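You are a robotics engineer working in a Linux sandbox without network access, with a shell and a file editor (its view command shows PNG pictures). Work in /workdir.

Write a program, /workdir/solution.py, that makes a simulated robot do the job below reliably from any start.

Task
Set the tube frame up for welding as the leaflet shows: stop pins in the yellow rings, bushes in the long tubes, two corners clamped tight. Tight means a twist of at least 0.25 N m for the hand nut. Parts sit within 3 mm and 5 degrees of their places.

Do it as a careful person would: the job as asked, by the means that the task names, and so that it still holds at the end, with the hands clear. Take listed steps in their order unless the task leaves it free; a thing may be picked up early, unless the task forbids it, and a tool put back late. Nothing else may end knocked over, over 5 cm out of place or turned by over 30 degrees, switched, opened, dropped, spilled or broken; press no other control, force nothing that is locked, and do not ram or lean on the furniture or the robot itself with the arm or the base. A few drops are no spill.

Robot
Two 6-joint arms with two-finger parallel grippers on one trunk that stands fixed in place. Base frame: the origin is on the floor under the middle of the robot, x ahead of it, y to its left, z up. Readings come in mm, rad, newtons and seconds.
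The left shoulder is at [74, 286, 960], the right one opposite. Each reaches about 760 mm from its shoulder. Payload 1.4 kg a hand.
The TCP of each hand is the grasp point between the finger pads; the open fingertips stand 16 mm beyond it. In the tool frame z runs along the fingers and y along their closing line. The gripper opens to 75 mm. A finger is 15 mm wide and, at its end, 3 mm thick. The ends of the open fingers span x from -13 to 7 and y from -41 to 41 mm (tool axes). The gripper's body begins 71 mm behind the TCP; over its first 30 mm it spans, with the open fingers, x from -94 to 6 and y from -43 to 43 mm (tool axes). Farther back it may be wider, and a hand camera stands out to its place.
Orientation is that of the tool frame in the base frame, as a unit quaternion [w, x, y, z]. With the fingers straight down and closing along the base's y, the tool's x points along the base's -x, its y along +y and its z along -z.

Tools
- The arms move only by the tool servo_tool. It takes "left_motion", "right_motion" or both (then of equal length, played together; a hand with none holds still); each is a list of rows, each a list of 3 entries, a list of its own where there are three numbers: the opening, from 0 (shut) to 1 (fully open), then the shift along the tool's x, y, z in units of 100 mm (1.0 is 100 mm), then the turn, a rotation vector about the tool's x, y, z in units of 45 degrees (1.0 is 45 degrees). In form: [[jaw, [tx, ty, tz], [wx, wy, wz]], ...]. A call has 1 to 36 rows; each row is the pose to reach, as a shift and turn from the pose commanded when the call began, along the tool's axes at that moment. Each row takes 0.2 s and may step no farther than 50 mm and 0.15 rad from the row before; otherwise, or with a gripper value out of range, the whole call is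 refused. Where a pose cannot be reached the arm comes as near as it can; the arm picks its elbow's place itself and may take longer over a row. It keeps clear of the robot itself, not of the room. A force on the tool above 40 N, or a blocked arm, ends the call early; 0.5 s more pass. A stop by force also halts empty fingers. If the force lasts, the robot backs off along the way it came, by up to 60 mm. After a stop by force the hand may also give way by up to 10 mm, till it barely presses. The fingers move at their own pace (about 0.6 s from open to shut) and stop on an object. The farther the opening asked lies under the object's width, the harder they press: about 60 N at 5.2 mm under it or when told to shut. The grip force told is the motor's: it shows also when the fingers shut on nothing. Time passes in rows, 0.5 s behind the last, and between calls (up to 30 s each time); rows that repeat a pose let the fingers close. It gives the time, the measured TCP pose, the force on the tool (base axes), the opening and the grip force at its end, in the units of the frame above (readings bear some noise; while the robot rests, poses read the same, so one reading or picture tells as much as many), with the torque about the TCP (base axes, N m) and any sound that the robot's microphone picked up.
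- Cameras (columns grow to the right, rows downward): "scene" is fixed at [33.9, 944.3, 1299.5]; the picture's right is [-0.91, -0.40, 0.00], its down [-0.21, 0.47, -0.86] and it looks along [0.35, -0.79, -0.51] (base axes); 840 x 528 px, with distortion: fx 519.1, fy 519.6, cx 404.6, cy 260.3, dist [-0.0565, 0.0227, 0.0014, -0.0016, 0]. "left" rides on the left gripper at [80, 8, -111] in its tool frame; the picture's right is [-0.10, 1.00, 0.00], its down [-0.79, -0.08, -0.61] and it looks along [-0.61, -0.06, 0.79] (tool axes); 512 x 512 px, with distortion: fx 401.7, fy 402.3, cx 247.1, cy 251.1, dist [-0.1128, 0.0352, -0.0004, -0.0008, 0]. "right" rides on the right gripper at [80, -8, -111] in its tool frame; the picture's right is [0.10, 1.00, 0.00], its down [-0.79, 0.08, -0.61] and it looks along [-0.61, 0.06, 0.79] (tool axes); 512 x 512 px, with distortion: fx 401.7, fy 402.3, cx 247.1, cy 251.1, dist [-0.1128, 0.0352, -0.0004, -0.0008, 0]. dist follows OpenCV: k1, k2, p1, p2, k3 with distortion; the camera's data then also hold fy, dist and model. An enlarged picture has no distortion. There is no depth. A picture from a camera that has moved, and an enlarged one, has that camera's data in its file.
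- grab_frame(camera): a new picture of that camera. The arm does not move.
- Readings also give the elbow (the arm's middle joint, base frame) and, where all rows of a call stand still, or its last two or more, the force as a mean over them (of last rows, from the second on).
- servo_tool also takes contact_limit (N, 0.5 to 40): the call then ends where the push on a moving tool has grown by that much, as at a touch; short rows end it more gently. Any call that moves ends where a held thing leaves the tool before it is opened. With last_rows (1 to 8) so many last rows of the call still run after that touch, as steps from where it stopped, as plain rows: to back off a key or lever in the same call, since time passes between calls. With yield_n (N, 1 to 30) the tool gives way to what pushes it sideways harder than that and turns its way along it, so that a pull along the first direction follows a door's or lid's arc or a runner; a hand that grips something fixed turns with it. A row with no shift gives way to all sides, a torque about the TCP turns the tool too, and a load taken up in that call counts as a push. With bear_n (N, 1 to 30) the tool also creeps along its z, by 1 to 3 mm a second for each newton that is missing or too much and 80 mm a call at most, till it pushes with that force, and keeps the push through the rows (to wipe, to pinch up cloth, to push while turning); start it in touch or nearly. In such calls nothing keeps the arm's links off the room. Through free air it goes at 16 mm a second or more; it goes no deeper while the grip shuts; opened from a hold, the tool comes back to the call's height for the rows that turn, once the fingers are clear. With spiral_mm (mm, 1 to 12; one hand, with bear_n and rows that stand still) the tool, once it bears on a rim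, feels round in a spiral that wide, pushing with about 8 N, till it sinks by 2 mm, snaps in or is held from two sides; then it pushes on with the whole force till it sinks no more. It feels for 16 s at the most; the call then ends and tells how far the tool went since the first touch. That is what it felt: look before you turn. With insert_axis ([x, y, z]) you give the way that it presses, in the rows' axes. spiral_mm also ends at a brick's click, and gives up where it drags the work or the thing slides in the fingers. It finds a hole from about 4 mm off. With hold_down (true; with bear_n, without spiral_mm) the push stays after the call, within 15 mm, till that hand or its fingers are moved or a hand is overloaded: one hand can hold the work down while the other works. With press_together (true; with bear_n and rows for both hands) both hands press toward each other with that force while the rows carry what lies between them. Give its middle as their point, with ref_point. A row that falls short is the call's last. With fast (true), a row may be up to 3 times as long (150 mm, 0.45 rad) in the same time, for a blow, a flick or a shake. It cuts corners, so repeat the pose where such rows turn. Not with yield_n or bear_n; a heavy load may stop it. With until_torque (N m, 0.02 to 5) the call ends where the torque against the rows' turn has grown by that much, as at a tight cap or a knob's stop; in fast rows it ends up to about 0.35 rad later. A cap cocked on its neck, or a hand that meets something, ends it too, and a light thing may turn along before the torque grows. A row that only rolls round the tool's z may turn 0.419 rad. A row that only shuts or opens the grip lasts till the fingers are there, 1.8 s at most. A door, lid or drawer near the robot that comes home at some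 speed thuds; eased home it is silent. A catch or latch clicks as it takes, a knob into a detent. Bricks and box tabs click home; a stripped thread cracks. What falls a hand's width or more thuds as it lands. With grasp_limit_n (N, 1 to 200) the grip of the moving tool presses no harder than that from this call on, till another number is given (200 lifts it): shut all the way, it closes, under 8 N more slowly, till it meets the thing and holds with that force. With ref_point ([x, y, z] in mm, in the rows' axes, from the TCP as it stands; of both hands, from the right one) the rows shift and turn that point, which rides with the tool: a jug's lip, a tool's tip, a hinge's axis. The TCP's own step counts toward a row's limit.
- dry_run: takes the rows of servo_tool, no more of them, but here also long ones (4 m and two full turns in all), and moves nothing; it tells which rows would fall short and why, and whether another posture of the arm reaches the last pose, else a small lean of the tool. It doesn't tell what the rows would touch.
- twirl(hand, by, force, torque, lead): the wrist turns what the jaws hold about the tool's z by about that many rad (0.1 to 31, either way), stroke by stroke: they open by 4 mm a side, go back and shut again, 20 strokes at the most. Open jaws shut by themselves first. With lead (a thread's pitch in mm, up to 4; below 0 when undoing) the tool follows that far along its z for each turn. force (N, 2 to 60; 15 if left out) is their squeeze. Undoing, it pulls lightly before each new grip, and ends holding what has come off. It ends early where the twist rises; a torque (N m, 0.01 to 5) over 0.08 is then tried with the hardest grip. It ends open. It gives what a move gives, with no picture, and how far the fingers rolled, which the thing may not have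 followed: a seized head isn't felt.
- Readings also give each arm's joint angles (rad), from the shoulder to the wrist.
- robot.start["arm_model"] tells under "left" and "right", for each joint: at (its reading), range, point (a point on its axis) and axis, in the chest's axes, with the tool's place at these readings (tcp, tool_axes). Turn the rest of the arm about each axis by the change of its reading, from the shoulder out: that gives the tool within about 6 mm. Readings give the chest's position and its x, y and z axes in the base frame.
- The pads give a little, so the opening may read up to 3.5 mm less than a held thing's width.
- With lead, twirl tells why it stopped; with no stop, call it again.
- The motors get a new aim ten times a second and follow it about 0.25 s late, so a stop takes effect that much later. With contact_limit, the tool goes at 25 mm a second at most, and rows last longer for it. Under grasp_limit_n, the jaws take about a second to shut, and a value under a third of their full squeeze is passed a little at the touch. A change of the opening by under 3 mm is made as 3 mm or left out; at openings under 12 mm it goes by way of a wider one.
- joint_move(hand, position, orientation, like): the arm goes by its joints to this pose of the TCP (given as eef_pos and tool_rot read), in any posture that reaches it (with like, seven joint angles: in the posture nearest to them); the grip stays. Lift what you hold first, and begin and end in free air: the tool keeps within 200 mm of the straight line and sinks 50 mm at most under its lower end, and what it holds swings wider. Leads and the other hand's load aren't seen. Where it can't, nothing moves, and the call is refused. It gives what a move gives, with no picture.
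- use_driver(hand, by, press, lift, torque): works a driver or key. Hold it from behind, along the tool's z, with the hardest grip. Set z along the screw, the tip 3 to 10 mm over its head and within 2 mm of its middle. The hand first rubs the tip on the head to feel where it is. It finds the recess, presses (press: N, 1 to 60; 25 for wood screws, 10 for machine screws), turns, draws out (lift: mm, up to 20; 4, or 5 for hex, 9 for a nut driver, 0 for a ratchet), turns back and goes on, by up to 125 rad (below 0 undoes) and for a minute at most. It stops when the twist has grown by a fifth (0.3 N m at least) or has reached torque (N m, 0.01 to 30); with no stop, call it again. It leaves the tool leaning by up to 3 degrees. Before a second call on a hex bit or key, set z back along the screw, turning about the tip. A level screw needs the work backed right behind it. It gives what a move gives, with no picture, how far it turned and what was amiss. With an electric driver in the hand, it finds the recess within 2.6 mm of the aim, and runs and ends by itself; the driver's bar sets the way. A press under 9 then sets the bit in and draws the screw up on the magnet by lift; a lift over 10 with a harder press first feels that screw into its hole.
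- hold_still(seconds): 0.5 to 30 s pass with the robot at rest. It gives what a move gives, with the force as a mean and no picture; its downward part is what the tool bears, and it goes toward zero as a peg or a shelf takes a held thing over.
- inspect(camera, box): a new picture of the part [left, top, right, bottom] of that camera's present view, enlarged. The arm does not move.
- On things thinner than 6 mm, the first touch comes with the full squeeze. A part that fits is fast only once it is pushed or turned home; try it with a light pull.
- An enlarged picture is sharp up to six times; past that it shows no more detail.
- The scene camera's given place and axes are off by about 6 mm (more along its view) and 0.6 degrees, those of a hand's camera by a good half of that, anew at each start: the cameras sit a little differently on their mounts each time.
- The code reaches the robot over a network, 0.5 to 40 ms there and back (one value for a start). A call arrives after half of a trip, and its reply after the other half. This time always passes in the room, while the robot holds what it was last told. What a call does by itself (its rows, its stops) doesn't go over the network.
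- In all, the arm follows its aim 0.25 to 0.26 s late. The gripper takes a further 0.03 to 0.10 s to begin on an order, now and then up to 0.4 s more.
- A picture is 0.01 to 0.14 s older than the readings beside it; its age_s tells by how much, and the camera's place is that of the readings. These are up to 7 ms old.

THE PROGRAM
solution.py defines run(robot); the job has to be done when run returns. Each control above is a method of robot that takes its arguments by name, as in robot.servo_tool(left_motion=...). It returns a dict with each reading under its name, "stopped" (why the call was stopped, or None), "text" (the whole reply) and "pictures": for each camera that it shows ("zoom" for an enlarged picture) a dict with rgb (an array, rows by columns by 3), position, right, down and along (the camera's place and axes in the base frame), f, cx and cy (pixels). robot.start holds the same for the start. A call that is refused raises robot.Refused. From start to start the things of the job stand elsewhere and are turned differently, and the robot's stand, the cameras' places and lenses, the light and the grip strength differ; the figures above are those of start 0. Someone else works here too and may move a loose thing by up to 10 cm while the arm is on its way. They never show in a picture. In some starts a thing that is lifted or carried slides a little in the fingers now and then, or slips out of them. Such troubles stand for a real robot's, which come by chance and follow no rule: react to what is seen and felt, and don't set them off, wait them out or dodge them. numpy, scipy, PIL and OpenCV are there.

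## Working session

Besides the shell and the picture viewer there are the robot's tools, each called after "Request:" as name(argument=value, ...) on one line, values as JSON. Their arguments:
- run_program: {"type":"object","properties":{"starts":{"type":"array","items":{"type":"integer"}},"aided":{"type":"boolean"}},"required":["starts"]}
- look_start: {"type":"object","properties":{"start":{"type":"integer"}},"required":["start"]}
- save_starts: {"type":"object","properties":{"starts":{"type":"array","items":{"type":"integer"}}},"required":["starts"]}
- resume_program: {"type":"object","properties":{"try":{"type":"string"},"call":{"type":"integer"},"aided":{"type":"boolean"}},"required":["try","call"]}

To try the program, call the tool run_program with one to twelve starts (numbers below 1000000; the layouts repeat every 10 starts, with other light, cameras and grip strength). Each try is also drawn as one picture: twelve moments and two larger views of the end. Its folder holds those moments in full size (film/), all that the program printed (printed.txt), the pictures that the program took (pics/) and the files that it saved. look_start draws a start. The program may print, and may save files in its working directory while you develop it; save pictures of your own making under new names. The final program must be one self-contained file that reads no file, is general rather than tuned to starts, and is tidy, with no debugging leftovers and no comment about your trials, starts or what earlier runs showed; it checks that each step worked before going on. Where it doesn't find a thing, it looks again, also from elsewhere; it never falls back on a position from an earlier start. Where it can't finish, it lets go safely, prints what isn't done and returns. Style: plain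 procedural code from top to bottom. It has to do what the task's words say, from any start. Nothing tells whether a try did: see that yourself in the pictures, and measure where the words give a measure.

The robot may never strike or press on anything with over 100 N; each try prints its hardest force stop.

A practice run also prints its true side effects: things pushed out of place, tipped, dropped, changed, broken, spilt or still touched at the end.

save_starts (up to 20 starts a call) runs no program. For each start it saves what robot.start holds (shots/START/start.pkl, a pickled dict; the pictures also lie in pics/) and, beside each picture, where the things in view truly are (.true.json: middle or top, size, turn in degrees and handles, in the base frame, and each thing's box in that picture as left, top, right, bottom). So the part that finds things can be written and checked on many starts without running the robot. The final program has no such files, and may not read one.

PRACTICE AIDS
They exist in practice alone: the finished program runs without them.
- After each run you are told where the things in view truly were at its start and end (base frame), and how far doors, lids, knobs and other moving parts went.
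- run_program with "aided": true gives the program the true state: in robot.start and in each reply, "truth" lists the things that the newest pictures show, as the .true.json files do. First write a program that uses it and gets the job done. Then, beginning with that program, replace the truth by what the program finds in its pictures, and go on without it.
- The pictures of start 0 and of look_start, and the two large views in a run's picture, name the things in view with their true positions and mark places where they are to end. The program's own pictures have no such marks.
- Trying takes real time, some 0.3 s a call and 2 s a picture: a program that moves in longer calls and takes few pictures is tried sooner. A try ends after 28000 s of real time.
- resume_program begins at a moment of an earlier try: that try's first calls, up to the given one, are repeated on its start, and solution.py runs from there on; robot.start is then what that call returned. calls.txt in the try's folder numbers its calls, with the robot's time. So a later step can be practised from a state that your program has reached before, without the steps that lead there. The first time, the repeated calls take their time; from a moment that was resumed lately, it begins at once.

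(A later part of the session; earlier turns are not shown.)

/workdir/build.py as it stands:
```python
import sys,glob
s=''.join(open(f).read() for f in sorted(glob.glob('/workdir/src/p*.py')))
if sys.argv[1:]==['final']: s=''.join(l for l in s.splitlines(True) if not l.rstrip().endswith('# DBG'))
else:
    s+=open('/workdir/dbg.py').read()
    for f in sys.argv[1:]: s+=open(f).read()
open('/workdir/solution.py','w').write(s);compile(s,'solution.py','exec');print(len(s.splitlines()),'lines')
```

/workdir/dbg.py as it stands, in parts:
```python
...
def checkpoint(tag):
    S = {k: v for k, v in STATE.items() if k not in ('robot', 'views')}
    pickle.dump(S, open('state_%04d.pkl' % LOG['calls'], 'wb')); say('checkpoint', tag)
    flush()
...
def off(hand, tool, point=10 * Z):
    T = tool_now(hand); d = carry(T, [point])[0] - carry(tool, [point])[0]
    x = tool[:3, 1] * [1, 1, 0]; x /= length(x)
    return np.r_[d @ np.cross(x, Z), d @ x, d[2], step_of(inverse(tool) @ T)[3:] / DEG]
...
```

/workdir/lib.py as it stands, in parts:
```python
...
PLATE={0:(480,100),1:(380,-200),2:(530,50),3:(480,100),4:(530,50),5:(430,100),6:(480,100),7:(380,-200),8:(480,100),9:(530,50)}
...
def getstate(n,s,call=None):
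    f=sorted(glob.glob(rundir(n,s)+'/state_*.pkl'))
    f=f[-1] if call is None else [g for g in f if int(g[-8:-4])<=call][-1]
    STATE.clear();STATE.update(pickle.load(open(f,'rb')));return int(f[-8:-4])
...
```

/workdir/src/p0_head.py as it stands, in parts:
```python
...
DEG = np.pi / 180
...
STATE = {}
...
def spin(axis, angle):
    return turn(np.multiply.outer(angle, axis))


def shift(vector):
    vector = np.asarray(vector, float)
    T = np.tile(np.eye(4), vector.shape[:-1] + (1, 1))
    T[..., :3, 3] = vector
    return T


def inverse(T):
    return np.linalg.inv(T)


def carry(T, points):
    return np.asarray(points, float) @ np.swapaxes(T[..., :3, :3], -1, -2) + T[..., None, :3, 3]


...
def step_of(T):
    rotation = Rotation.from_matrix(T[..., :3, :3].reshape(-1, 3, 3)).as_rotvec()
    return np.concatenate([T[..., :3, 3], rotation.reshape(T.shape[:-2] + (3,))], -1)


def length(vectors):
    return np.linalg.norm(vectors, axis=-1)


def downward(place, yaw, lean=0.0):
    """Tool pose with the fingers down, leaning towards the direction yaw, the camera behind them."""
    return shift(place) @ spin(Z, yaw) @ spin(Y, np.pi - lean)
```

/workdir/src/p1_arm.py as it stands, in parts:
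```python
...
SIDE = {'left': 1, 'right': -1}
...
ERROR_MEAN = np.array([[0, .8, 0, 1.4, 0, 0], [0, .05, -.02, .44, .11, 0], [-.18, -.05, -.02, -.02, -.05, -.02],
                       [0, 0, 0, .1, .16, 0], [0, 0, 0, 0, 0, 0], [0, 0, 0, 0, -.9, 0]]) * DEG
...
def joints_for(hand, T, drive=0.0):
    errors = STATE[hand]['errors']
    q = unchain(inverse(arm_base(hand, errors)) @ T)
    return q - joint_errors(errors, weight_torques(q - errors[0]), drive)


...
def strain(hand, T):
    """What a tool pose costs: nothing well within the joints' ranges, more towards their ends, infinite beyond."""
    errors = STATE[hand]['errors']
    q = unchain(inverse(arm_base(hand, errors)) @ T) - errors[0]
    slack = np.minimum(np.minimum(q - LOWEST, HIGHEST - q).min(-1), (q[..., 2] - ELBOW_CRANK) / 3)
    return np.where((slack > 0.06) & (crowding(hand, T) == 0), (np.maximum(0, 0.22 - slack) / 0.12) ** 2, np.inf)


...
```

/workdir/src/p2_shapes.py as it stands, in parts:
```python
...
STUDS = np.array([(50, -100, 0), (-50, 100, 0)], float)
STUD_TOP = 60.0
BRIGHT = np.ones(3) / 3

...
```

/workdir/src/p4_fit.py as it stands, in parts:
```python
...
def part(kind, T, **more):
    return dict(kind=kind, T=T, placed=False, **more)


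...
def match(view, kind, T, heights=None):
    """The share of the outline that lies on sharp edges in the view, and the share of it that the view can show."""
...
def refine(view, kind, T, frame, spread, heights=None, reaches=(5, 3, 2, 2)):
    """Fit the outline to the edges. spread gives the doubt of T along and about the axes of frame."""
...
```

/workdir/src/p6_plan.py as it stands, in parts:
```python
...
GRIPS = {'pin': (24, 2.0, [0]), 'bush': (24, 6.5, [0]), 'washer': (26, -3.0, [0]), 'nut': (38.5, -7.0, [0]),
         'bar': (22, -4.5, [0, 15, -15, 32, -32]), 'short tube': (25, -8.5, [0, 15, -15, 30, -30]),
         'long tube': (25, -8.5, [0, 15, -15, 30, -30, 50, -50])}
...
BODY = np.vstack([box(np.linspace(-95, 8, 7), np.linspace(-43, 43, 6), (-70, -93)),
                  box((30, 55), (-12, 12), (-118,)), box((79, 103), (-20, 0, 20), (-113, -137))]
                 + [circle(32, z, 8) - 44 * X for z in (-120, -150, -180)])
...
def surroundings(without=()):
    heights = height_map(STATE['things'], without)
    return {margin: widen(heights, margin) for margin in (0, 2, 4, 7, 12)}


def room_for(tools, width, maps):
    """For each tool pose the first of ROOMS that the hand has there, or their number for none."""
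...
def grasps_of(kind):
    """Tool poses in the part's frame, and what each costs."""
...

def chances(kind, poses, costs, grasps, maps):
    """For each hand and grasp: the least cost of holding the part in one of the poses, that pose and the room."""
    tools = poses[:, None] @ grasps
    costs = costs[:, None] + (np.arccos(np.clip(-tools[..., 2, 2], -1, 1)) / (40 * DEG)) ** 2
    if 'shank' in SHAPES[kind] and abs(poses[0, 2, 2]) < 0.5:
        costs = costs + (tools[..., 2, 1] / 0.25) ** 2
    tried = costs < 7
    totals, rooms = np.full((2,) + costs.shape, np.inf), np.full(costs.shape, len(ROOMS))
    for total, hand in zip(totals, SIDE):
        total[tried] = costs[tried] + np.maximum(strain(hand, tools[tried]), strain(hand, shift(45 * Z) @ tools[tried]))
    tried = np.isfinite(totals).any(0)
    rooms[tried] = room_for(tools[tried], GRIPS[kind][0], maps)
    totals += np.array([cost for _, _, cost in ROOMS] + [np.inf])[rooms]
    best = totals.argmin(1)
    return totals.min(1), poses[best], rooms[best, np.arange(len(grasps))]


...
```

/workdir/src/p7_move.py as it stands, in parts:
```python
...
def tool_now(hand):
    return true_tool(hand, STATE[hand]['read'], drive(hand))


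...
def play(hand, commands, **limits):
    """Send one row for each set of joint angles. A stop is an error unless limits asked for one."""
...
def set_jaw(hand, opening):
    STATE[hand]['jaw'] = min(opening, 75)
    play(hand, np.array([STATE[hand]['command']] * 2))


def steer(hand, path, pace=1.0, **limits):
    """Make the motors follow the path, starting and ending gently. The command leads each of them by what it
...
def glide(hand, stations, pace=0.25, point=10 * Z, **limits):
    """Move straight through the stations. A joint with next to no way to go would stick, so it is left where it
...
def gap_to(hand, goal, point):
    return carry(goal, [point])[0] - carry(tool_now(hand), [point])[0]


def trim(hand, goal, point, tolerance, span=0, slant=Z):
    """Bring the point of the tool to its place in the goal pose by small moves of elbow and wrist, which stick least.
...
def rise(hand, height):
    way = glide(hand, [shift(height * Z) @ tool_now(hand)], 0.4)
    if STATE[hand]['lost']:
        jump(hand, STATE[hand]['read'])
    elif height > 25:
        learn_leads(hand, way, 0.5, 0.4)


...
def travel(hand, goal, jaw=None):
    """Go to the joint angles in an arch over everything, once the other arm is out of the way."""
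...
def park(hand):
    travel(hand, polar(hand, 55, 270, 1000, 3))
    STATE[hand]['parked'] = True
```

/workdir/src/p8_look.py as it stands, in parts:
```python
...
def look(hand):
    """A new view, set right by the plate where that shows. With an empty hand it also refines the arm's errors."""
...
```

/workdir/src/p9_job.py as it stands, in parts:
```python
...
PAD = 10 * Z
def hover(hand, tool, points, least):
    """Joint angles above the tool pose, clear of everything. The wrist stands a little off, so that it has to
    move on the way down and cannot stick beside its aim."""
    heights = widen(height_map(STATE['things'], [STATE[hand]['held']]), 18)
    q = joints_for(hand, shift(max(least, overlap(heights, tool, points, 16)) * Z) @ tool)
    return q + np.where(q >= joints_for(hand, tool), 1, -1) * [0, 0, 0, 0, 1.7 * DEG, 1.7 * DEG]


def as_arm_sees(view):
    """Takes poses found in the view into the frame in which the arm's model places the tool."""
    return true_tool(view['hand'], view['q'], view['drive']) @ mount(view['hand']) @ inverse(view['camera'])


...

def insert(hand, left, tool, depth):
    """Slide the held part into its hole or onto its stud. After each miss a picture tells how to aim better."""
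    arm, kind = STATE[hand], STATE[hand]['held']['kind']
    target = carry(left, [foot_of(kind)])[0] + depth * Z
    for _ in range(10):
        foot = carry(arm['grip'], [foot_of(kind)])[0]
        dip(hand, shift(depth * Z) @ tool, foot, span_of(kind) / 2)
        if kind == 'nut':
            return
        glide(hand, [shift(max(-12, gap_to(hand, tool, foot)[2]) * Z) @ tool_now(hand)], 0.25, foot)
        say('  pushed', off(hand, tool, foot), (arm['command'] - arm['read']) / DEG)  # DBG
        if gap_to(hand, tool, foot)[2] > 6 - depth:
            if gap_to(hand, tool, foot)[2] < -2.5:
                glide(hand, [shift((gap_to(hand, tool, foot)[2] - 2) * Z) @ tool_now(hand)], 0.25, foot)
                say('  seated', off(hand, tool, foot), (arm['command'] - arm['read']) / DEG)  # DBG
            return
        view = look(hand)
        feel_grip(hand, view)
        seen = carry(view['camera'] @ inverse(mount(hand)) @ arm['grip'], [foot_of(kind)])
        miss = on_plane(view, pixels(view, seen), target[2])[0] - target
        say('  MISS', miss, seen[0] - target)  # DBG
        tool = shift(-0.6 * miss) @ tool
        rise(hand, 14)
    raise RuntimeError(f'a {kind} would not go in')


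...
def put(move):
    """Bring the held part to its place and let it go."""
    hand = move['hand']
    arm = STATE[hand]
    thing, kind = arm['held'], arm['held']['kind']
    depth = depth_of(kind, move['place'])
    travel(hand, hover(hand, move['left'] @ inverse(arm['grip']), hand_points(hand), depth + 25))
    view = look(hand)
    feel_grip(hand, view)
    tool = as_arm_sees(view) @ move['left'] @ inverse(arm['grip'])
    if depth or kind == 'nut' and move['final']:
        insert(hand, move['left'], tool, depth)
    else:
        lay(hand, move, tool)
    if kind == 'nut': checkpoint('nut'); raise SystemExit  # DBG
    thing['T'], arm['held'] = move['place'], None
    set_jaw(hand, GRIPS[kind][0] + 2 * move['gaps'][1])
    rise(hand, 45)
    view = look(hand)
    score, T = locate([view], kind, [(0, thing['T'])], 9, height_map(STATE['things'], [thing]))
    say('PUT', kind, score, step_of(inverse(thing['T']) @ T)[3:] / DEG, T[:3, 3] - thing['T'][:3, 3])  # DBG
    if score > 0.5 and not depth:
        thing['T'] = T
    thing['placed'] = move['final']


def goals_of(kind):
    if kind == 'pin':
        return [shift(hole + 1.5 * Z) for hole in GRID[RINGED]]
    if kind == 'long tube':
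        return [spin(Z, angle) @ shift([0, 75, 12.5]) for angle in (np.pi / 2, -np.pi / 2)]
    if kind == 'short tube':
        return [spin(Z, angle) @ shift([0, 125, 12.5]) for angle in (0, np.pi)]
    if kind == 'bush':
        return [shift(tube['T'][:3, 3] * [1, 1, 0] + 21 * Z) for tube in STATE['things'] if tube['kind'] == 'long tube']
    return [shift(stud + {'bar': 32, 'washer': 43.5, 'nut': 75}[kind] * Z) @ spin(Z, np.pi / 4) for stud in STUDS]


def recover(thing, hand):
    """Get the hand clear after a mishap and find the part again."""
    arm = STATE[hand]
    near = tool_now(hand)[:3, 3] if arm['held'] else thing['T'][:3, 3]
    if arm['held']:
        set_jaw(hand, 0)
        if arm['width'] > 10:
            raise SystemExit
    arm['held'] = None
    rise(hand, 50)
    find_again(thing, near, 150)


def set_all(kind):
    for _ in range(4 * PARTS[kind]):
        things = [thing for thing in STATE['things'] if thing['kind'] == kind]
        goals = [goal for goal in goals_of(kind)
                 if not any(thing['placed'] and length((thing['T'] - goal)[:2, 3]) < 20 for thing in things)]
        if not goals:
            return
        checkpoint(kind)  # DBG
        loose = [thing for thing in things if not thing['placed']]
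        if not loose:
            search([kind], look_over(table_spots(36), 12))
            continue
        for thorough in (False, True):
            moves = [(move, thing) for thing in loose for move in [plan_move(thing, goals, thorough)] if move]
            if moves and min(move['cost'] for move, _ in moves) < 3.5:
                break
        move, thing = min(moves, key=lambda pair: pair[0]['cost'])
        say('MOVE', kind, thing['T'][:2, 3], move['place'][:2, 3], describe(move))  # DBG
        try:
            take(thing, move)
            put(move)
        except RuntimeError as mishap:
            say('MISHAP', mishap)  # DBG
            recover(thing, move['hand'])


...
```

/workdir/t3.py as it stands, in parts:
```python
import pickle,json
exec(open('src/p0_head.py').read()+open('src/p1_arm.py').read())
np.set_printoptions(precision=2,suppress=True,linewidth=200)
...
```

View /workdir/runs/017_start1/film.png

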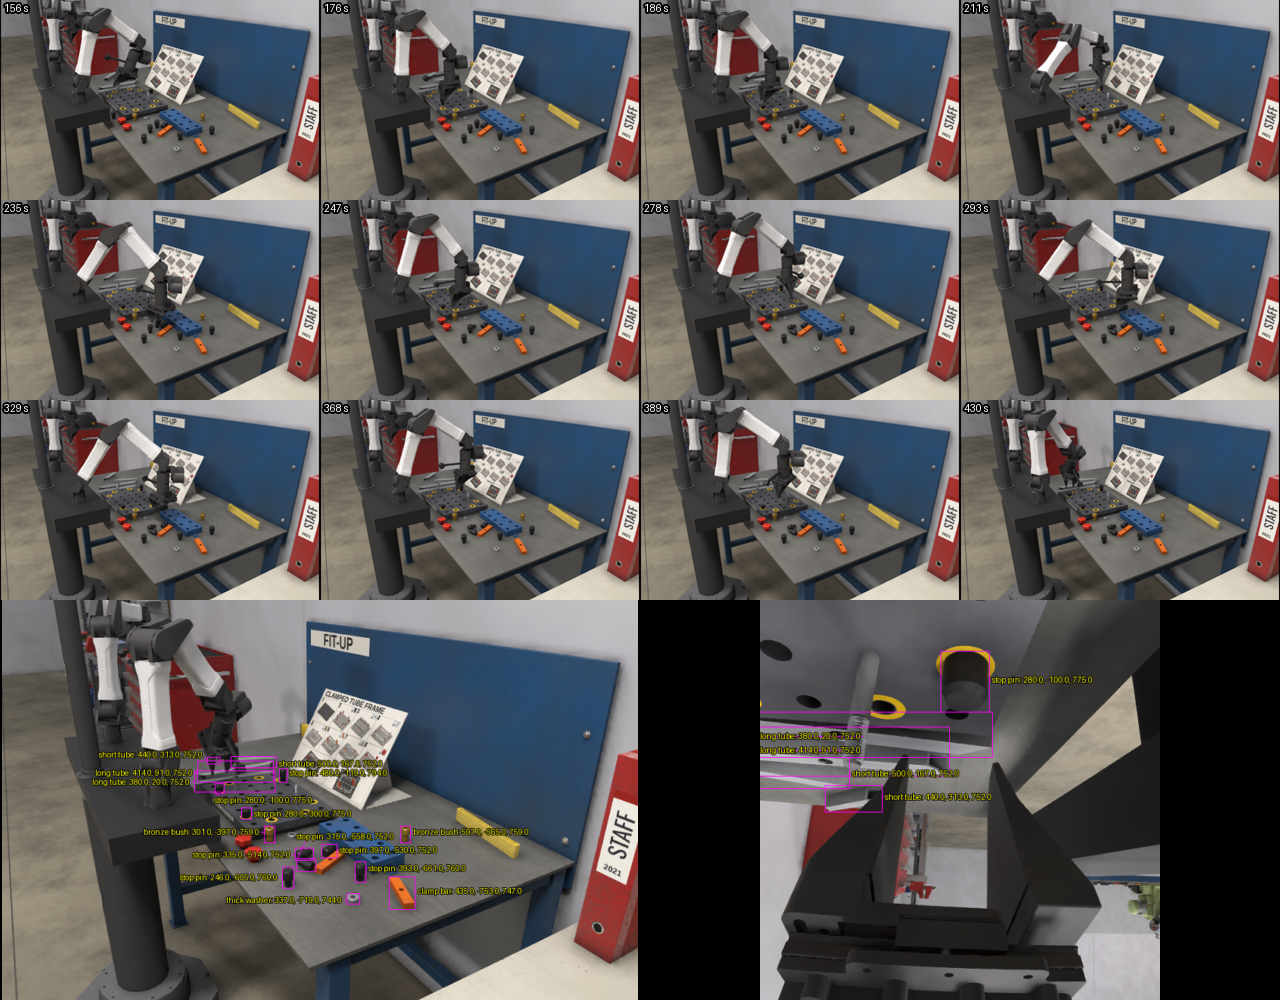

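```bash
cd /workdir; paste runs/016_start1/calls.txt runs/017_start1/calls.txt | awk 'NF==8{d=$6-$2; if (d-p>0.05||p-d>0.05) print $0, d; p=d}'; echo; paste runs/011_start1/calls.txt runs/013_start1/calls.txt | awk 'NF==8 && $1<=105{d=$6-$2; if (d-p>0.05||p-d>0.05) print $0, d; p=d}'; ls runs/016_start1 runs/009_start1; ls -a /workdir/runs | head
```

```text
110 197.0 s servo_tool	110 197.1 s servo_tool 0.1
111 197.8 s servo_tool	111 197.8 s servo_tool 0
112 198.5 s servo_tool	112 198.6 s servo_tool 0.1
114 201.5 s servo_tool	114 201.5 s servo_tool 0
115 206.4 s servo_tool	115 206.5 s servo_tool 0.1
118 212.9 s servo_tool	118 213.1 s servo_tool 0.2
119 213.7 s servo_tool	119 213.8 s servo_tool 0.1
133 234.5 s servo_tool	133 234.7 s servo_tool 0.2
134 235.7 s servo_tool	134 235.8 s servo_tool 0.1
144 250.0 s servo_tool	144 250.3 s servo_tool 0.3
146 251.7 s grab_frame	146 252.1 s grab_frame 0.4
148 259.2 s servo_tool	148 259.5 s servo_tool 0.3
152 263.8 s servo_tool	152 264.3 s servo_tool 0.5
154 271.5 s servo_tool	154 272.1 s servo_tool 0.6
155 277.3 s servo_tool	155 277.8 s servo_tool 0.5
173 302.4 s servo_tool	173 303.0 s servo_tool 0.6
174 303.2 s servo_tool	174 303.7 s servo_tool 0.5
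186 322.5 s servo_tool	186 323.2 s servo_tool 0.7
195 338.1 s servo_tool	195 338.9 s servo_tool 0.8
196 340.0 s servo_tool	196 343.4 s servo_tool 3.4

88 166.5 s servo_tool	88 166.6 s servo_tool 0.1
90 168.5 s joint_move	90 168.7 s joint_move 0.2
91 168.6 s grab_frame	91 168.7 s grab_frame 0.1
93 173.1 s servo_tool	93 173.3 s servo_tool 0.2
94 174.9 s servo_tool	94 175.3 s servo_tool 0.4
96 177.5 s servo_tool	96 178.0 s servo_tool 0.5
97 179.7 s servo_tool	97 180.1 s servo_tool 0.4
98 181.6 s servo_tool	98 182.1 s servo_tool 0.5
99 181.7 s grab_frame	99 182.1 s grab_frame 0.4
101 186.2 s servo_tool	101 186.7 s servo_tool 0.5
102 188.2 s servo_tool	102 188.6 s servo_tool 0.4
runs/009_start1:
calls.txt
film
film.png
log.pkl
log.txt
pics
printed.txt
solution.py
state_0083.pkl

runs/016_start1:
calls.txt
film
film.png
log.pkl
log.txt
pics
printed.txt
solution.py
state_0083.pkl
state_0103.pkl
state_0128.pkl
state_0146.pkl
state_0165.pkl
state_0188.pkl
state_0196.pkl
.
..
002_start2
003_start0
004_start0
004_start1
004_start10
004_start11
005_start0
006_start0
```

```bash
cd /workdir; python3 - <<'E'
s=open('src/p6_plan.py').read()
s=s.replace('''def chances(kind, poses, costs, grasps, maps):''','''def strokes_from(free):
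    """For poses at steps of 10 degrees round a circle: how many degrees the hand can turn on clockwise from each."""
    return 10 * np.cumprod([np.roll(free, steps, 0) for steps in range(20)], 0)[1:].sum(0)


def chances(kind, poses, costs, grasps, maps):''')
s=s.replace('''    best = totals.argmin(1)
''','''    if kind == 'nut' and poses[0, 2, 3] > STUD_TOP:
        strokes = np.array([strokes_from(np.isfinite(total)) for total in totals])
        totals += np.where(strokes < 60, np.inf, (190 - strokes) / 60)
    best = totals.argmin(1)
''')
open('src/p6_plan.py','w').write(s)
s=open('src/p9_job.py').read()
s=s.replace('''        if kind == 'nut':
            return
        glide(hand, [shift(max(-12, gap_to(hand, tool, foot)[2]) * Z) @ tool_now(hand)], 0.25, foot)
''','''        glide(hand, [shift(np.clip(gap_to(hand, tool, foot)[2], -12, -6) * Z) @ tool_now(hand)], 0.25, foot)
''')
s=s.replace("        if gap_to(hand, tool, foot)[2] > 6 - depth:\n","        if kind != 'nut' and gap_to(hand, tool, foot)[2] > 6 - depth:\n")
s=s.replace('''        tool = shift(-0.6 * miss) @ tool
''','''        if kind == 'nut' and length(miss) < 1.2 and start_thread(hand):
            return
        tool = shift(-0.6 * miss) @ tool
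''')
s=s.replace('''def insert(hand, left''','''def circling(hand, middle, tool, angle, sink=0.0):
    """Joint angles that take the tool by the angle round the vertical through middle, sinking on the way."""
    share = np.linspace(0, 1, int(abs(angle) / DEG / 3) + 3)
    return joints_for(hand, shift(middle - np.outer(share, sink * Z)) @ spin(Z, share * angle) @ shift(-middle) @ tool)


def start_thread(hand):
    """Turn the held nut onto the stud on which it rests. True if it then stands a light pull."""
    arm, tool = STATE[hand], tool_now(hand)
    middle = (tool @ arm['grip'])[:3, 3]
    free = np.isfinite(strain(hand, shift(middle) @ spin(Z, np.arange(36) * 10 * DEG) @ shift(-middle) @ tool))
    angle = -max(strokes_from(free)[0], 30) * DEG
    steer(hand, circling(hand, middle, shift(-9 * Z) @ tool, angle), 0.6)
    tool = tool_now(hand)
    say('  started', angle / DEG, (tool @ arm['grip'])[:3, 3] - middle, (arm['command'] - arm['read']) / DEG, arm['torque'])  # DBG
    glide(hand, [shift(12 * Z) @ tool])
    say('  pulled', off(hand, tool), (arm['command'] - arm['read']) / DEG)  # DBG
    if tool_now(hand)[2, 3] > tool[2, 3] + 6:
        return False
    play(hand, np.array([arm['read'] + arm['leads'].mean(0)] * 2))
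    return True


def insert(hand, left''')
s=s.replace("    if kind == 'nut': checkpoint('nut'); raise SystemExit  # DBG\n","")
s=s.replace("    thing['T'], arm['held'] = move['place'], None\n","""    thing['T'], arm['held'] = move['place'].copy(), None
    if kind == 'nut' and move['final']:
        thing['T'][:3, :3] = spin(Z, yaw_of(tool_now(hand) @ arm['grip']))[:3, :3]
""")
s=s.replace('''def goals_of(kind):''','''def plan_strokes(nut):
    """The hand and grasp that turn the nut best, and the yaws of the nut between which they can."""
    grasps, plans = grasps_of('nut')[0], []
    tools = (shift(nut['T'][:3, 3]) @ spin(Z, np.arange(36) * 10 * DEG))[:, None] @ grasps
    roomy = room_for(tools.reshape(-1, 4, 4), GRIPS['nut'][0] + 6, surroundings([nut])).reshape(36, -1) < 2
    for hand in SIDE:
        free = roomy & (np.maximum(strain(hand, tools), strain(hand, shift(45 * Z) @ tools)) < 1.2)
        strokes = (strokes_from(free) - 10) // 60 * 60
        worth = strokes + 100 * grasps[:, 2, 2] ** 2 - 10 * STATE[hand]['parked'] - 5 * strain(hand, tools).clip(0, 9)
        first, grasp = np.unravel_index(worth.argmax(), worth.shape)
        plans.append((worth.max(), hand, grasps[grasp], first * 10 * DEG, (first * 10 - 5 - strokes[first, grasp]) * DEG))
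    return max(plans, key=lambda plan: plan[0])[1:]


def screw_down(nut):
    """Look at the nut, then turn it stroke by stroke for two turns. True once it is tight."""
    hand, grasp, first, last = plan_strokes(nut)
    arm, opening = STATE[hand], GRIPS['nut'][0] + 22
    tool = shift(nut['T'][:3, 3]) @ spin(Z, (first + last) / 2) @ grasp
    travel(hand, hover(hand, tool, BODY, 45), opening)
    view = look(hand)
    guesses = [shift(-drop * Z) @ nut['T'] @ spin(Z, yaw * DEG) for drop in (0, 4) for yaw in range(0, 60, 15)]
    fits = [refine(view, 'nut', T, shift(T[:3, 3]), [0.3, 0.3, 3, 1e-4, 1e-4, 0.15]) for T in guesses]
    fit = max(fits, key=lambda T: match(view, 'nut', T)[0])
    say('NUT', hand, first / DEG, last / DEG, match(view, 'nut', fit), fit[:3, 3], nut['T'][2, 3], (yaw_of(fit) - yaw_of(nut['T'])) / DEG % 60)  # DBG
    if match(view, 'nut', fit)[0] < 0.4:
        raise RuntimeError('a nut is not on its stud')
    nut['T'] = shift([*nut['T'][:2, 3], fit[2, 3]]) @ spin(Z, yaw_of(fit))
    seen = as_arm_sees(view)
    yaw = first - (first - yaw_of(nut['T'])) % (60 * DEG)
    tool = seen @ shift(nut['T'][:3, 3]) @ spin(Z, yaw) @ grasp
    glide(hand, [shift(32 * Z) @ tool, tool], 0.5)
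    for _ in range(int(4 * np.pi / (first - last)) + 1):
        middle = carry(seen, [nut['T'][:3, 3]])[0]
        trim(hand, tool, PAD, (2, 2), 20)
        set_jaw(hand, 0)
        before = yaw_of(tool_now(hand) @ inverse(grasp))
        stopped = steer(hand, circling(hand, middle, tool, last - yaw), until_torque=0.6) is None
        say('  stroke', arm['width'], (yaw - last) / DEG, arm['lost'], (arm['command'] - arm['read']) / DEG, arm['torque'], (tool_now(hand) @ inverse(grasp))[:3, 3] - middle)  # DBG
        tight = arm['lost'] and is_tight(hand, middle)
        turned = (before - yaw_of(tool_now(hand) @ inverse(grasp)) + 1) % (2 * np.pi) - 1
        nut['T'] = shift([0, 0, -PITCH * turned / 2 / np.pi]) @ nut['T'] @ spin(Z, -turned)
        set_jaw(hand, opening)
        if tight:
            break
        back = first + 3 * DEG - (first + 3 * DEG - yaw_of(nut['T'])) % (60 * DEG)
        tool = seen @ shift(nut['T'][:3, 3]) @ spin(Z, back) @ grasp
        steer(hand, circling(hand, middle, tool, yaw - turned - back)[::-1])
        yaw = back
    rise(hand, 45)
    return tight


def is_tight(hand, middle):
    """Twist on a little: a tight nut stays behind, and the soft wrist's lag then tells the twist that it bears."""
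    arm, tool = STATE[hand], tool_now(hand)
    for degrees in (3, 6, 9):
        steer(hand, circling(hand, middle, tool, -degrees * DEG)[-1:])
        say('  twist', degrees, step_of(tool_now(hand) @ inverse(tool))[5] / DEG, (arm['command'] - arm['read']) / DEG, arm['torque'])  # DBG
    followed = -step_of(tool_now(hand) @ inverse(tool))[5]
    play(hand, np.array([arm['read'] + arm['leads'].mean(0)] * 2))
    arm['lost'] = False
    return followed < 5 * DEG


def goals_of(kind):''')
s=s.replace("        stopped = steer(hand, circling(hand, middle, tool, last - yaw), until_torque=0.6) is None\n","        steer(hand, circling(hand, middle, tool, last - yaw), until_torque=0.6)\n")
s=s.replace('''        set_all(kind)

''','''        set_all(kind)
    for nut in [thing for thing in STATE['things'] if thing['kind'] == 'nut']:
        checkpoint('nut')  # DBG
        for _ in range(7):
            if screw_down(nut):
                break
    for hand in SIDE:
        park(hand)

''')
s=s.replace('''def recover(thing, hand):
    """Get the hand clear after a mishap and find the part again."""
    arm = STATE[hand]
    near = tool_now(hand)[:3, 3] if arm['held'] else thing['T'][:3, 3]
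    if arm['held']:
        set_jaw(hand, 0)
        if arm['width'] > 10:
            raise SystemExit
    arm['held'] = None
''','''def recover(thing, move):
    """Get the hand clear after a mishap. A part that it still holds goes back to where it was; any other is sought."""
    hand = move['hand']
    arm = STATE[hand]
    near = tool_now(hand)[:3, 3] if arm['held'] else thing['T'][:3, 3]
    if arm['held']:
        set_jaw(hand, 0)
        if arm['width'] > 10:
            rise(hand, 40)
            return put(dict(move, place=thing['T'], left=move['taken'], final=False, gaps=move['gaps'][::-1]))
    arm['held'] = None
''')
s=s.replace("recover(thing, move['hand'])","recover(thing, move)")
s=s.replace("        move, thing = min(moves, key","        if not moves: say('NO MOVE', kind, [t['T'][:3, 3] for t in loose]); return  # DBG\n        move, thing = min(moves, key")
s=s.replace("for tube in STATE['things'] if tube['kind'] == 'long tube']","for tube in STATE['things']\n                if tube['kind'] == 'long tube' and tube['placed']]")
open('src/p9_job.py','w').write(s)
s=open('src/p2_shapes.py').read()
s=s.replace("STUD_TOP = 60.0\n","STUD_TOP, PITCH = 60.0, 1.5\n")
open('src/p2_shapes.py','w').write(s)
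s=open('src/p0_head.py').read()
s=s.replace('''def downward(''','''def yaw_of(T):
    return np.arctan2(T[1, 0], T[0, 0])


def downward(''')
open('src/p0_head.py','w').write(s)
E
cat > t33.py <<'E'
from lib import *
getstate(16,1)
def say(*a): print(*a)
for s in (1,0,5,2):
    for h in SIDE:
        STATE[h]['errors']=ERROR_MEAN.copy()
    STATE['floor']=shift([-PLATE[s][0],-PLATE[s][1],-774]); STATE['things']=[]
    for st in STUDS:
        nut=part('nut',shift(st+70*Z)); h,g,a,b=plan_strokes(nut); print(s,st,h,np.degrees(np.arccos(-g[2,2])),a/DEG,b/DEG)
E
python3 t33.py; python3 build.py
```

```text
1 [  50. -100.    0.] right 0.0 80.0 -105.0
1 [-50. 100.   0.] right 0.0 110.0 -75.0
0 [  50. -100.    0.] right 50.00000000000001 100.0 -25.0
0 [-50. 100.   0.] left 0.0 59.99999999999999 -125.00000000000001
5 [  50. -100.    0.] right 29.999999999999993 90.0 -35.0
5 [-50. 100.   0.] left 0.0 59.99999999999999 -125.00000000000001
2 [  50. -100.    0.] right 35.00000000000002 50.0 -14.999999999999998
2 [-50. 100.   0.] left 0.0 59.99999999999999 -125.00000000000001
1621 lines
```

Request:
run_program(starts=[21,24,28,25,27,23])

```text
start 21: the program ran to its end; ended at 4271 s after 2102 calls; force stops 0; side effects: none; picture: runs/018_start21/film.png
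truly, at the start (base frame, mm): stop pin middle [541.0, -132.0, 760.0], turned -175.0 degrees; stop pin middle [216.0, -325.0, 760.0], turned -23.0 degrees; stop pin middle [246.0, -605.0, 760.0], turned -60.0 degrees; stop pin middle [360.0, -516.0, 760.0], turned 117.0 degrees; stop pin middle [393.0, -661.0, 760.0], turned -72.0 degrees; stop pin middle [545.0, -694.0, 760.0], turned -104.0 degrees; stop pin middle [310.0, -542.0, 760.0], turned -137.0 degrees; stop pin middle [397.0, -530.0, 752.0], turned 111.0 degrees; long tube middle [414.0, 91.0, 752.0], turned 180.0 degrees; long tube middle [380.0, 20.0, 752.0], turned -5.0 degrees; short tube middle [440.0, 313.0, 752.0], turned -137.0 degrees; short tube middle [500.0, 167.0, 752.0], turned -21.0 degrees; bronze bush middle [597.0, -565.0, 759.0], turned -21.0 degrees; clamp bar middle [435.0, -753.0, 747.0], turned -110.0 degrees; thick washer middle [337.0, -719.0, 744.0], turned -161.0 degrees; bronze bush middle [301.0, -397.0, 759.0], turned -28.0 degrees
truly, at the end (base frame, mm): stop pin middle [480.0, -100.0, 775.0], turned 5.0 degrees; stop pin middle [280.0, -300.0, 775.0], turned -54.0 degrees; stop pin middle [481.0, -300.0, 775.0], turned 99.0 degrees; stop pin middle [330.0, -49.0, 775.0], turned -78.0 degrees; stop pin middle [430.0, -350.0, 775.0], turned 177.0 degrees; stop pin middle [280.0, -100.0, 775.0], turned 26.0 degrees; stop pin middle [330.0, -350.0, 775.0], turned 10.0 degrees; stop pin middle [397.0, -530.0, 752.0], turned 111.0 degrees; long tube middle [456.0, -197.0, 786.0], turned 90.0 degrees; long tube middle [305.0, -200.0, 786.0], turned -90.0 degrees; short tube middle [380.0, -73.0, 786.0], turned -180.0 degrees; short tube middle [384.0, -325.0, 786.0],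 turned 0.0 degrees; bronze bush middle [455.0, -197.0, 794.0], turned 19.0 degrees; clamp bar middle [331.0, -100.0, 806.0], turned 45.0 degrees; thick washer middle [330.0, -100.0, 817.0], turned 44.0 degrees; bronze bush middle [306.0, -200.0, 794.0], turned 73.0 degrees

start 24: the program ran to its end; ended at 2913 s after 1832 calls; force stops 0; side effects: none; picture: runs/018_start24/film.png
truly, at the start (base frame, mm): stop pin middle [331.0, -110.0, 760.0], turned 149.0 degrees; stop pin middle [457.0, -152.0, 760.0], turned -166.0 degrees; stop pin middle [731.0, -215.0, 760.0], turned 78.0 degrees; stop pin middle [502.0, -226.0, 760.0], turned 99.0 degrees; stop pin middle [381.0, -185.0, 760.0], turned 133.0 degrees; stop pin middle [391.0, -318.0, 760.0], turned 66.0 degrees; stop pin middle [725.0, -298.0, 760.0], turned 126.0 degrees; stop pin middle [741.0, -395.0, 760.0], turned -59.0 degrees; long tube middle [522.0, 345.0, 752.0], turned -178.0 degrees; long tube middle [492.0, 292.0, 752.0], turned -3.0 degrees; short tube middle [618.0, 530.0, 752.0], turned 142.0 degrees; short tube middle [569.0, 428.0, 752.0], turned 177.0 degrees; bronze bush middle [501.0, -319.0, 759.0], turned -170.0 degrees; clamp bar middle [593.0, -466.0, 747.0], turned 178.0 degrees; thick washer middle [357.0, -304.0, 744.0], turned -52.0 degrees; bronze bush middle [475.0, -391.0, 759.0], turned 107.0 degrees
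truly, at the end (base frame, mm): stop pin middle [430.0, -50.0, 775.0], turned 148.0 degrees; stop pin middle [457.0, -152.0, 760.0], turned -166.0 degrees; stop pin middle [480.0, -100.0, 775.0], turned -169.0 degrees; stop pin middle [580.0, -100.0, 776.0], turned 42.0 degrees; stop pin middle [580.0, 200.0, 775.0], turned -25.0 degrees; long tube middle [458.0, 50.0, 786.0], turned -88.0 degrees; short tube middle [530.0, -78.0, 801.0], turned 2.0 degrees; short tube middle [529.0, 175.0, 786.0], turned 180.0 degrees; bronze bush middle [458.0, 51.0, 794.0], turned -151.0 degrees; clamp bar middle [480.0, 150.0, 806.0], turned -135.0 degrees; thick washer middle [480.0, 150.0, 817.0], turned -87.0 degrees; bronze bush middle [605.0, 50.0, 794.0], turned -137.0 degrees; clamp bar middle [580.0, -50.0, 813.0], turned -134.0 degrees; thick washer middle [580.0, -50.0, 825.0], turned 49.0 degrees; hand nut middle [580.0, -50.0, 846.0], turned 49.0 degrees; hand nut middle [561.0, -164.0, 755.0], turned 158.0 degrees
way = steer(hand, path + np.linspace(0, 1, len(path))[:, None] * (goal - path[-1]), 0.7 if arm['held'] else 1.0)
  File "solution.py", line 963, in steer
    if play(hand, np.stack([np.interp(at, ends, column) for column in commands.T], 1), **limits):
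       ~~~~^^^^^^^^^^^^^^^^^^^^^^^^^^^^^^^^^^^^^^^^^^^^^^^^^^^^^^^^^^^^^^^^^^^^^^^^^^^^^^^^^^^^^
  File "solution.py", line 934, in play
    raise RuntimeError(f"the {hand} arm stopped: {reply['stopped']}")
RuntimeError: the right arm stopped: stopped in row 3 (right hand): the held thing left the tool; the commanded pose is now the measured one

start 28: the program ran to its end; ended at 1888 s after 1062 calls; force stops 2, the hardest at 40 N; side effects: none; picture: runs/018_start28/film.png
truly, at the start (base frame, mm): stop pin middle [372.0, -256.0, 760.0], turned -11.0 degrees; stop pin middle [425.0, -102.0, 760.0], turned -160.0 degrees; stop pin middle [314.0, -175.0, 760.0], turned -16.0 degrees; stop pin middle [447.0, -381.0, 760.0], turned -17.0 degrees; stop pin middle [403.0, -302.0, 760.0], turned -80.0 degrees; stop pin middle [301.0, -341.0, 760.0], turned -153.0 degrees; stop pin middle [514.0, -281.0, 760.0], turned -29.0 degrees; stop pin middle [697.0, -244.0, 760.0], turned -164.0 degrees; long tube middle [599.0, 395.0, 752.0], turned -179.0 degrees; long tube middle [400.0, 322.0, 752.0], turned 172.0 degrees; short tube middle [547.0, 581.0, 752.0], turned -53.0 degrees; short tube middle [374.0, 471.0, 752.0], turned 0.0 degrees; bronze bush middle [753.0, -398.0, 759.0], turned -97.0 degrees; clamp bar middle [473.0, -197.0, 747.0], turned -87.0 degrees; thick washer middle [318.0, -386.0, 744.0], turned 25.0 degrees; bronze bush middle [428.0, -217.0, 759.0], turned 9.0 degrees
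truly, at the end (base frame, mm): stop pin middle [380.0, 0.0, 775.0], turned -10.0 degrees; stop pin middle [425.0, -102.0, 760.0], turned -160.0 degrees; stop pin middle [430.0, -50.0, 776.0], turned -11.0 degrees; stop pin middle [580.0, 0.0, 775.0], turned -28.0 degrees; stop pin middle [530.0, 250.0, 775.0], turned 12.0 degrees; stop pin middle [380.0, 200.0, 775.0], turned -3.0 degrees; stop pin middle [514.0, -281.0, 760.0], turned -29.0 degrees; stop pin middle [430.0, 250.0, 775.0], turned -84.0 degrees; long tube middle [408.0, 100.0, 786.0], turned -91.0 degrees; long tube middle [552.0, 100.0, 786.0], turned 90.0 degrees; short tube middle [547.0, 581.0, 752.0], turned -53.0 degrees; short tube middle [485.0, -23.0, 806.0], turned 0.0 degrees; bronze bush middle [753.0, -398.0, 759.0], turned -97.0 degrees; clamp bar middle [473.0, -197.0, 747.0], turned -87.0 degrees; thick washer middle [318.0, -386.0, 744.0], turned 25.0 degrees; clamp bar middle [561.0, -455.0, 747.0], turned 147.0 degrees
, in glide
    return steer(hand, path, pace, **limits)
  File "solution.py", line 963, in steer
    if play(hand, np.stack([np.interp(at, ends, column) for column in commands.T], 1), **limits):
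       ~~~~^^^^^^^^^^^^^^^^^^^^^^^^^^^^^^^^^^^^^^^^^^^^^^^^^^^^^^^^^^^^^^^^^^^^^^^^^^^^^^^^^^^^^
  File "solution.py", line 934, in play
    raise RuntimeError(f"the {hand} arm stopped: {reply['stopped']}")
RuntimeError: the right arm stopped: stopped in row 9 (right hand): the force on the tool passed its limit at 40 N (the readings are from after the stop); the commanded pose is now the measured one

start 25: the program ran to its end; ended at 964 s after 590 calls; force stops 0; side effects: ff washer1 is still touched; picture: runs/018_start25/film.png
truly, at the start (base frame, mm): stop pin middle [449.0, -218.0, 760.0], turned -72.0 degrees; stop pin middle [333.0, -377.0, 760.0], turned -75.0 degrees; stop pin middle [345.0, -235.0, 760.0], turned -64.0 degrees; stop pin middle [633.0, -187.0, 760.0], turned 34.0 degrees; stop pin middle [499.0, -239.0, 771.0], turned -79.0 degrees; stop pin middle [493.0, -440.0, 760.0], turned 39.0 degrees; stop pin middle [446.0, -139.0, 760.0], turned 104.0 degrees; stop pin middle [281.0, -167.0, 760.0], turned 87.0 degrees; long tube middle [406.0, 398.0, 752.0], turned -178.0 degrees; long tube middle [405.0, 298.0, 752.0], turned -1.0 degrees; short tube middle [360.0, 624.0, 752.0], turned 68.0 degrees; short tube middle [325.0, 488.0, 752.0], turned 14.0 degrees; bronze bush middle [295.0, -293.0, 759.0], turned -103.0 degrees; clamp bar middle [270.0, -43.0, 747.0], turned 114.0 degrees; thick washer middle [408.0, -298.0, 744.0], turned -156.0 degrees; bronze bush middle [492.0, -101.0, 751.0], turned 151.0 degrees
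truly, at the end (base frame, mm): stop pin middle [480.0, 250.0, 775.0], turned -22.0 degrees; stop pin middle [330.0, 200.0, 775.0], turned -106.0 degrees; stop pin middle [530.0, 0.0, 775.0], turned 24.0 degrees; stop pin middle [480.0, -50.0, 775.0], turned -174.0 degrees; stop pin middle [380.0, 250.0, 775.0], turned 32.0 degrees; stop pin middle [530.0, 200.0, 775.0], turned -176.0 degrees; stop pin middle [380.0, -50.0, 775.0], turned 87.0 degrees; long tube middle [503.0, 100.0, 786.0], turned 89.0 degrees; long tube middle [405.0, 298.0, 752.0], turned -1.0 degrees; short tube middle [422.0, 219.0, 786.0], turned -179.0 degrees; short tube middle [422.0, -22.0, 786.0], turned -2.0 degrees; bronze bush middle [503.0, 100.0, 794.0], turned -153.0 degrees; clamp bar middle [380.0, 200.0, 805.0], turned -133.0 degrees; thick washer middle [408.0, -298.0, 744.0], turned -156.0 degrees; bronze bush middle [492.0, -101.0, 751.0], turned 151.0 degrees; clamp bar middle [480.0, 0.0, 806.0], turned 45.0 degrees
~^^^^^^^^^^^^^^^^^^^^^^^^^^^^^^^^^^^^^^^^^^^^^^^^^^^^^^^^^^^^^^^^^^^^^^^^^^^^^^^^^^^^^
  File "solution.py", line 927, in play
    reply = STATE['robot'].servo_tool(**{hand + '_motion': rows}, **limits)
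  File "solution.py", line 1615, in call
    r = getattr(self.r, name)(**k); LOG['calls'] += 1; LOG['t'] = r.get('t', LOG['t']); LOG['last'] = r
           ~~~~~~~~~~~~^^
Refused: row 1 steps farther than a row can; nothing moved

start 27: the program ran to its end; ended at 509 s after 302 calls; force stops 1, the hardest at 40 N; side effects: ff stop4 is still touched; picture: runs/018_start27/film.png
truly, at the start (base frame, mm): stop pin middle [247.0, -394.0, 760.0], turned -19.0 degrees; stop pin middle [356.0, -661.0, 760.0], turned -71.0 degrees; stop pin middle [534.0, -337.0, 760.0], turned 28.0 degrees; stop pin middle [514.0, -714.0, 760.0], turned -91.0 degrees; stop pin middle [562.0, -536.0, 760.0], turned 1.0 degrees; stop pin middle [292.0, -533.0, 760.0], turned 142.0 degrees; stop pin middle [459.0, -719.0, 760.0], turned -111.0 degrees; stop pin middle [291.0, -603.0, 760.0], turned 104.0 degrees; long tube middle [404.0, 310.0, 752.0], turned 176.0 degrees; long tube middle [401.0, 30.0, 752.0], turned 8.0 degrees; short tube middle [394.0, 229.0, 752.0], turned -171.0 degrees; short tube middle [522.0, 139.0, 752.0], turned -156.0 degrees; bronze bush middle [587.0, -474.0, 759.0], turned -78.0 degrees; clamp bar middle [397.0, -446.0, 747.0], turned 79.0 degrees; thick washer middle [651.0, -578.0, 744.0], turned -103.0 degrees; bronze bush middle [256.0, -474.0, 759.0], turned -100.0 degrees
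truly, at the end (base frame, mm): stop pin middle [247.0, -394.0, 760.0], turned -19.0 degrees; stop pin middle [280.0, -300.0, 775.0], turned 79.0 degrees; stop pin middle [480.0, -300.0, 775.0], turned -2.0 degrees; stop pin middle [514.0, -714.0, 760.0], turned -91.0 degrees; stop pin middle [587.0, -420.0, 761.0], turned -1.0 degrees; stop pin middle [330.0, -350.0, 775.0], turned -67.0 degrees; stop pin middle [459.0, -719.0, 760.0], turned -111.0 degrees; stop pin middle [430.0, -350.0, 775.0], turned -166.0 degrees; long tube middle [404.0, 310.0, 752.0], turned 176.0 degrees; long tube middle [401.0, 30.0, 752.0], turned 8.0 degrees; short tube middle [394.0, 229.0, 752.0], turned -171.0 degrees; short tube middle [522.0, 139.0, 752.0], turned -156.0 degrees; bronze bush middle [587.0, -474.0, 759.0], turned -78.0 degrees; clamp bar middle [397.0, -446.0, 747.0], turned 79.0 degrees; thick washer middle [651.0, -578.0, 744.0], turned -103.0 degrees; bronze bush middle [256.0, -474.0, 759.0], turned -100.0 degrees
one] * (goal - path[-1]), 0.7 if arm['held'] else 1.0)
  File "solution.py", line 963, in steer
    if play(hand, np.stack([np.interp(at, ends, column) for column in commands.T], 1), **limits):
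       ~~~~^^^^^^^^^^^^^^^^^^^^^^^^^^^^^^^^^^^^^^^^^^^^^^^^^^^^^^^^^^^^^^^^^^^^^^^^^^^^^^^^^^^^^
  File "solution.py", line 934, in play
    raise RuntimeError(f"the {hand} arm stopped: {reply['stopped']}")
RuntimeError: the right arm stopped: stopped in row 17 (right hand): the force on the tool passed its limit at 40 N (the readings are from after the stop); the commanded pose is now the measured one

start 23: the program ran to its end; ended at 578 s after 309 calls; force stops 1, the hardest at 40 N; side effects: none; picture: runs/018_start23/film.png
truly, at the start (base frame, mm): stop pin middle [448.0, -357.0, 760.0], turned -162.0 degrees; stop pin middle [510.0, -303.0, 760.0], turned -128.0 degrees; stop pin middle [674.0, 5.0, 752.0], turned -41.0 degrees; stop pin middle [652.0, -94.0, 760.0], turned -24.0 degrees; stop pin middle [311.0, -222.0, 760.0], turned 37.0 degrees; stop pin middle [534.0, -395.0, 752.0], turned 87.0 degrees; stop pin middle [697.0, -362.0, 760.0], turned 70.0 degrees; stop pin middle [359.0, -209.0, 760.0], turned 72.0 degrees; long tube middle [459.0, 391.0, 752.0], turned -179.0 degrees; long tube middle [526.0, 315.0, 752.0], turned 2.0 degrees; short tube middle [551.0, 597.0, 752.0], turned -61.0 degrees; short tube middle [367.0, 446.0, 752.0], turned 0.0 degrees; bronze bush middle [755.0, -277.0, 759.0], turned 136.0 degrees; clamp bar middle [714.0, -189.0, 747.0], turned -99.0 degrees; thick washer middle [642.0, -39.0, 744.0], turned 34.0 degrees; bronze bush middle [697.0, -414.0, 759.0], turned 98.0 degrees
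truly, at the end (base frame, mm): stop pin middle [380.0, 0.0, 775.0], turned -163.0 degrees; stop pin middle [510.0, -303.0, 760.0], turned -128.0 degrees; stop pin middle [674.0, 5.0, 752.0], turned -41.0 degrees; stop pin middle [580.0, 0.0, 775.0], turned -44.0 degrees; stop pin middle [430.0, -50.0, 775.0], turned 35.0 degrees; stop pin middle [534.0, -395.0, 752.0], turned 87.0 degrees; stop pin middle [530.0, -50.0, 775.0], turned 79.0 degrees; long tube middle [555.0, 99.0, 786.0], turned 90.0 degrees; long tube middle [405.0, 99.0, 786.0], turned -90.0 degrees; short tube middle [551.0, 597.0, 752.0], turned -61.0 degrees; short tube middle [481.0, -26.0, 801.0], turned -1.0 degrees; bronze bush middle [755.0, -277.0, 759.0], turned 136.0 degrees; clamp bar middle [714.0, -189.0, 747.0], turned -99.0 degrees; thick washer middle [642.0, -39.0, 744.0], turned 34.0 degrees; bronze bush middle [555.0, 99.0, 794.0], turned 143.0 degrees; clamp bar middle [447.0, -157.0, 747.0], turned -68.0 degrees
, in glide
    return steer(hand, path, pace, **limits)
  File "solution.py", line 963, in steer
    if play(hand, np.stack([np.interp(at, ends, column) for column in commands.T], 1), **limits):
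       ~~~~^^^^^^^^^^^^^^^^^^^^^^^^^^^^^^^^^^^^^^^^^^^^^^^^^^^^^^^^^^^^^^^^^^^^^^^^^^^^^^^^^^^^^
  File "solution.py", line 934, in play
    raise RuntimeError(f"the {hand} arm stopped: {reply['stopped']}")
RuntimeError: the right arm stopped: stopped in row 4 (right hand): the force on the tool passed its limit at 40 N (the readings are from after the stop); the commanded pose is now the measured one
```

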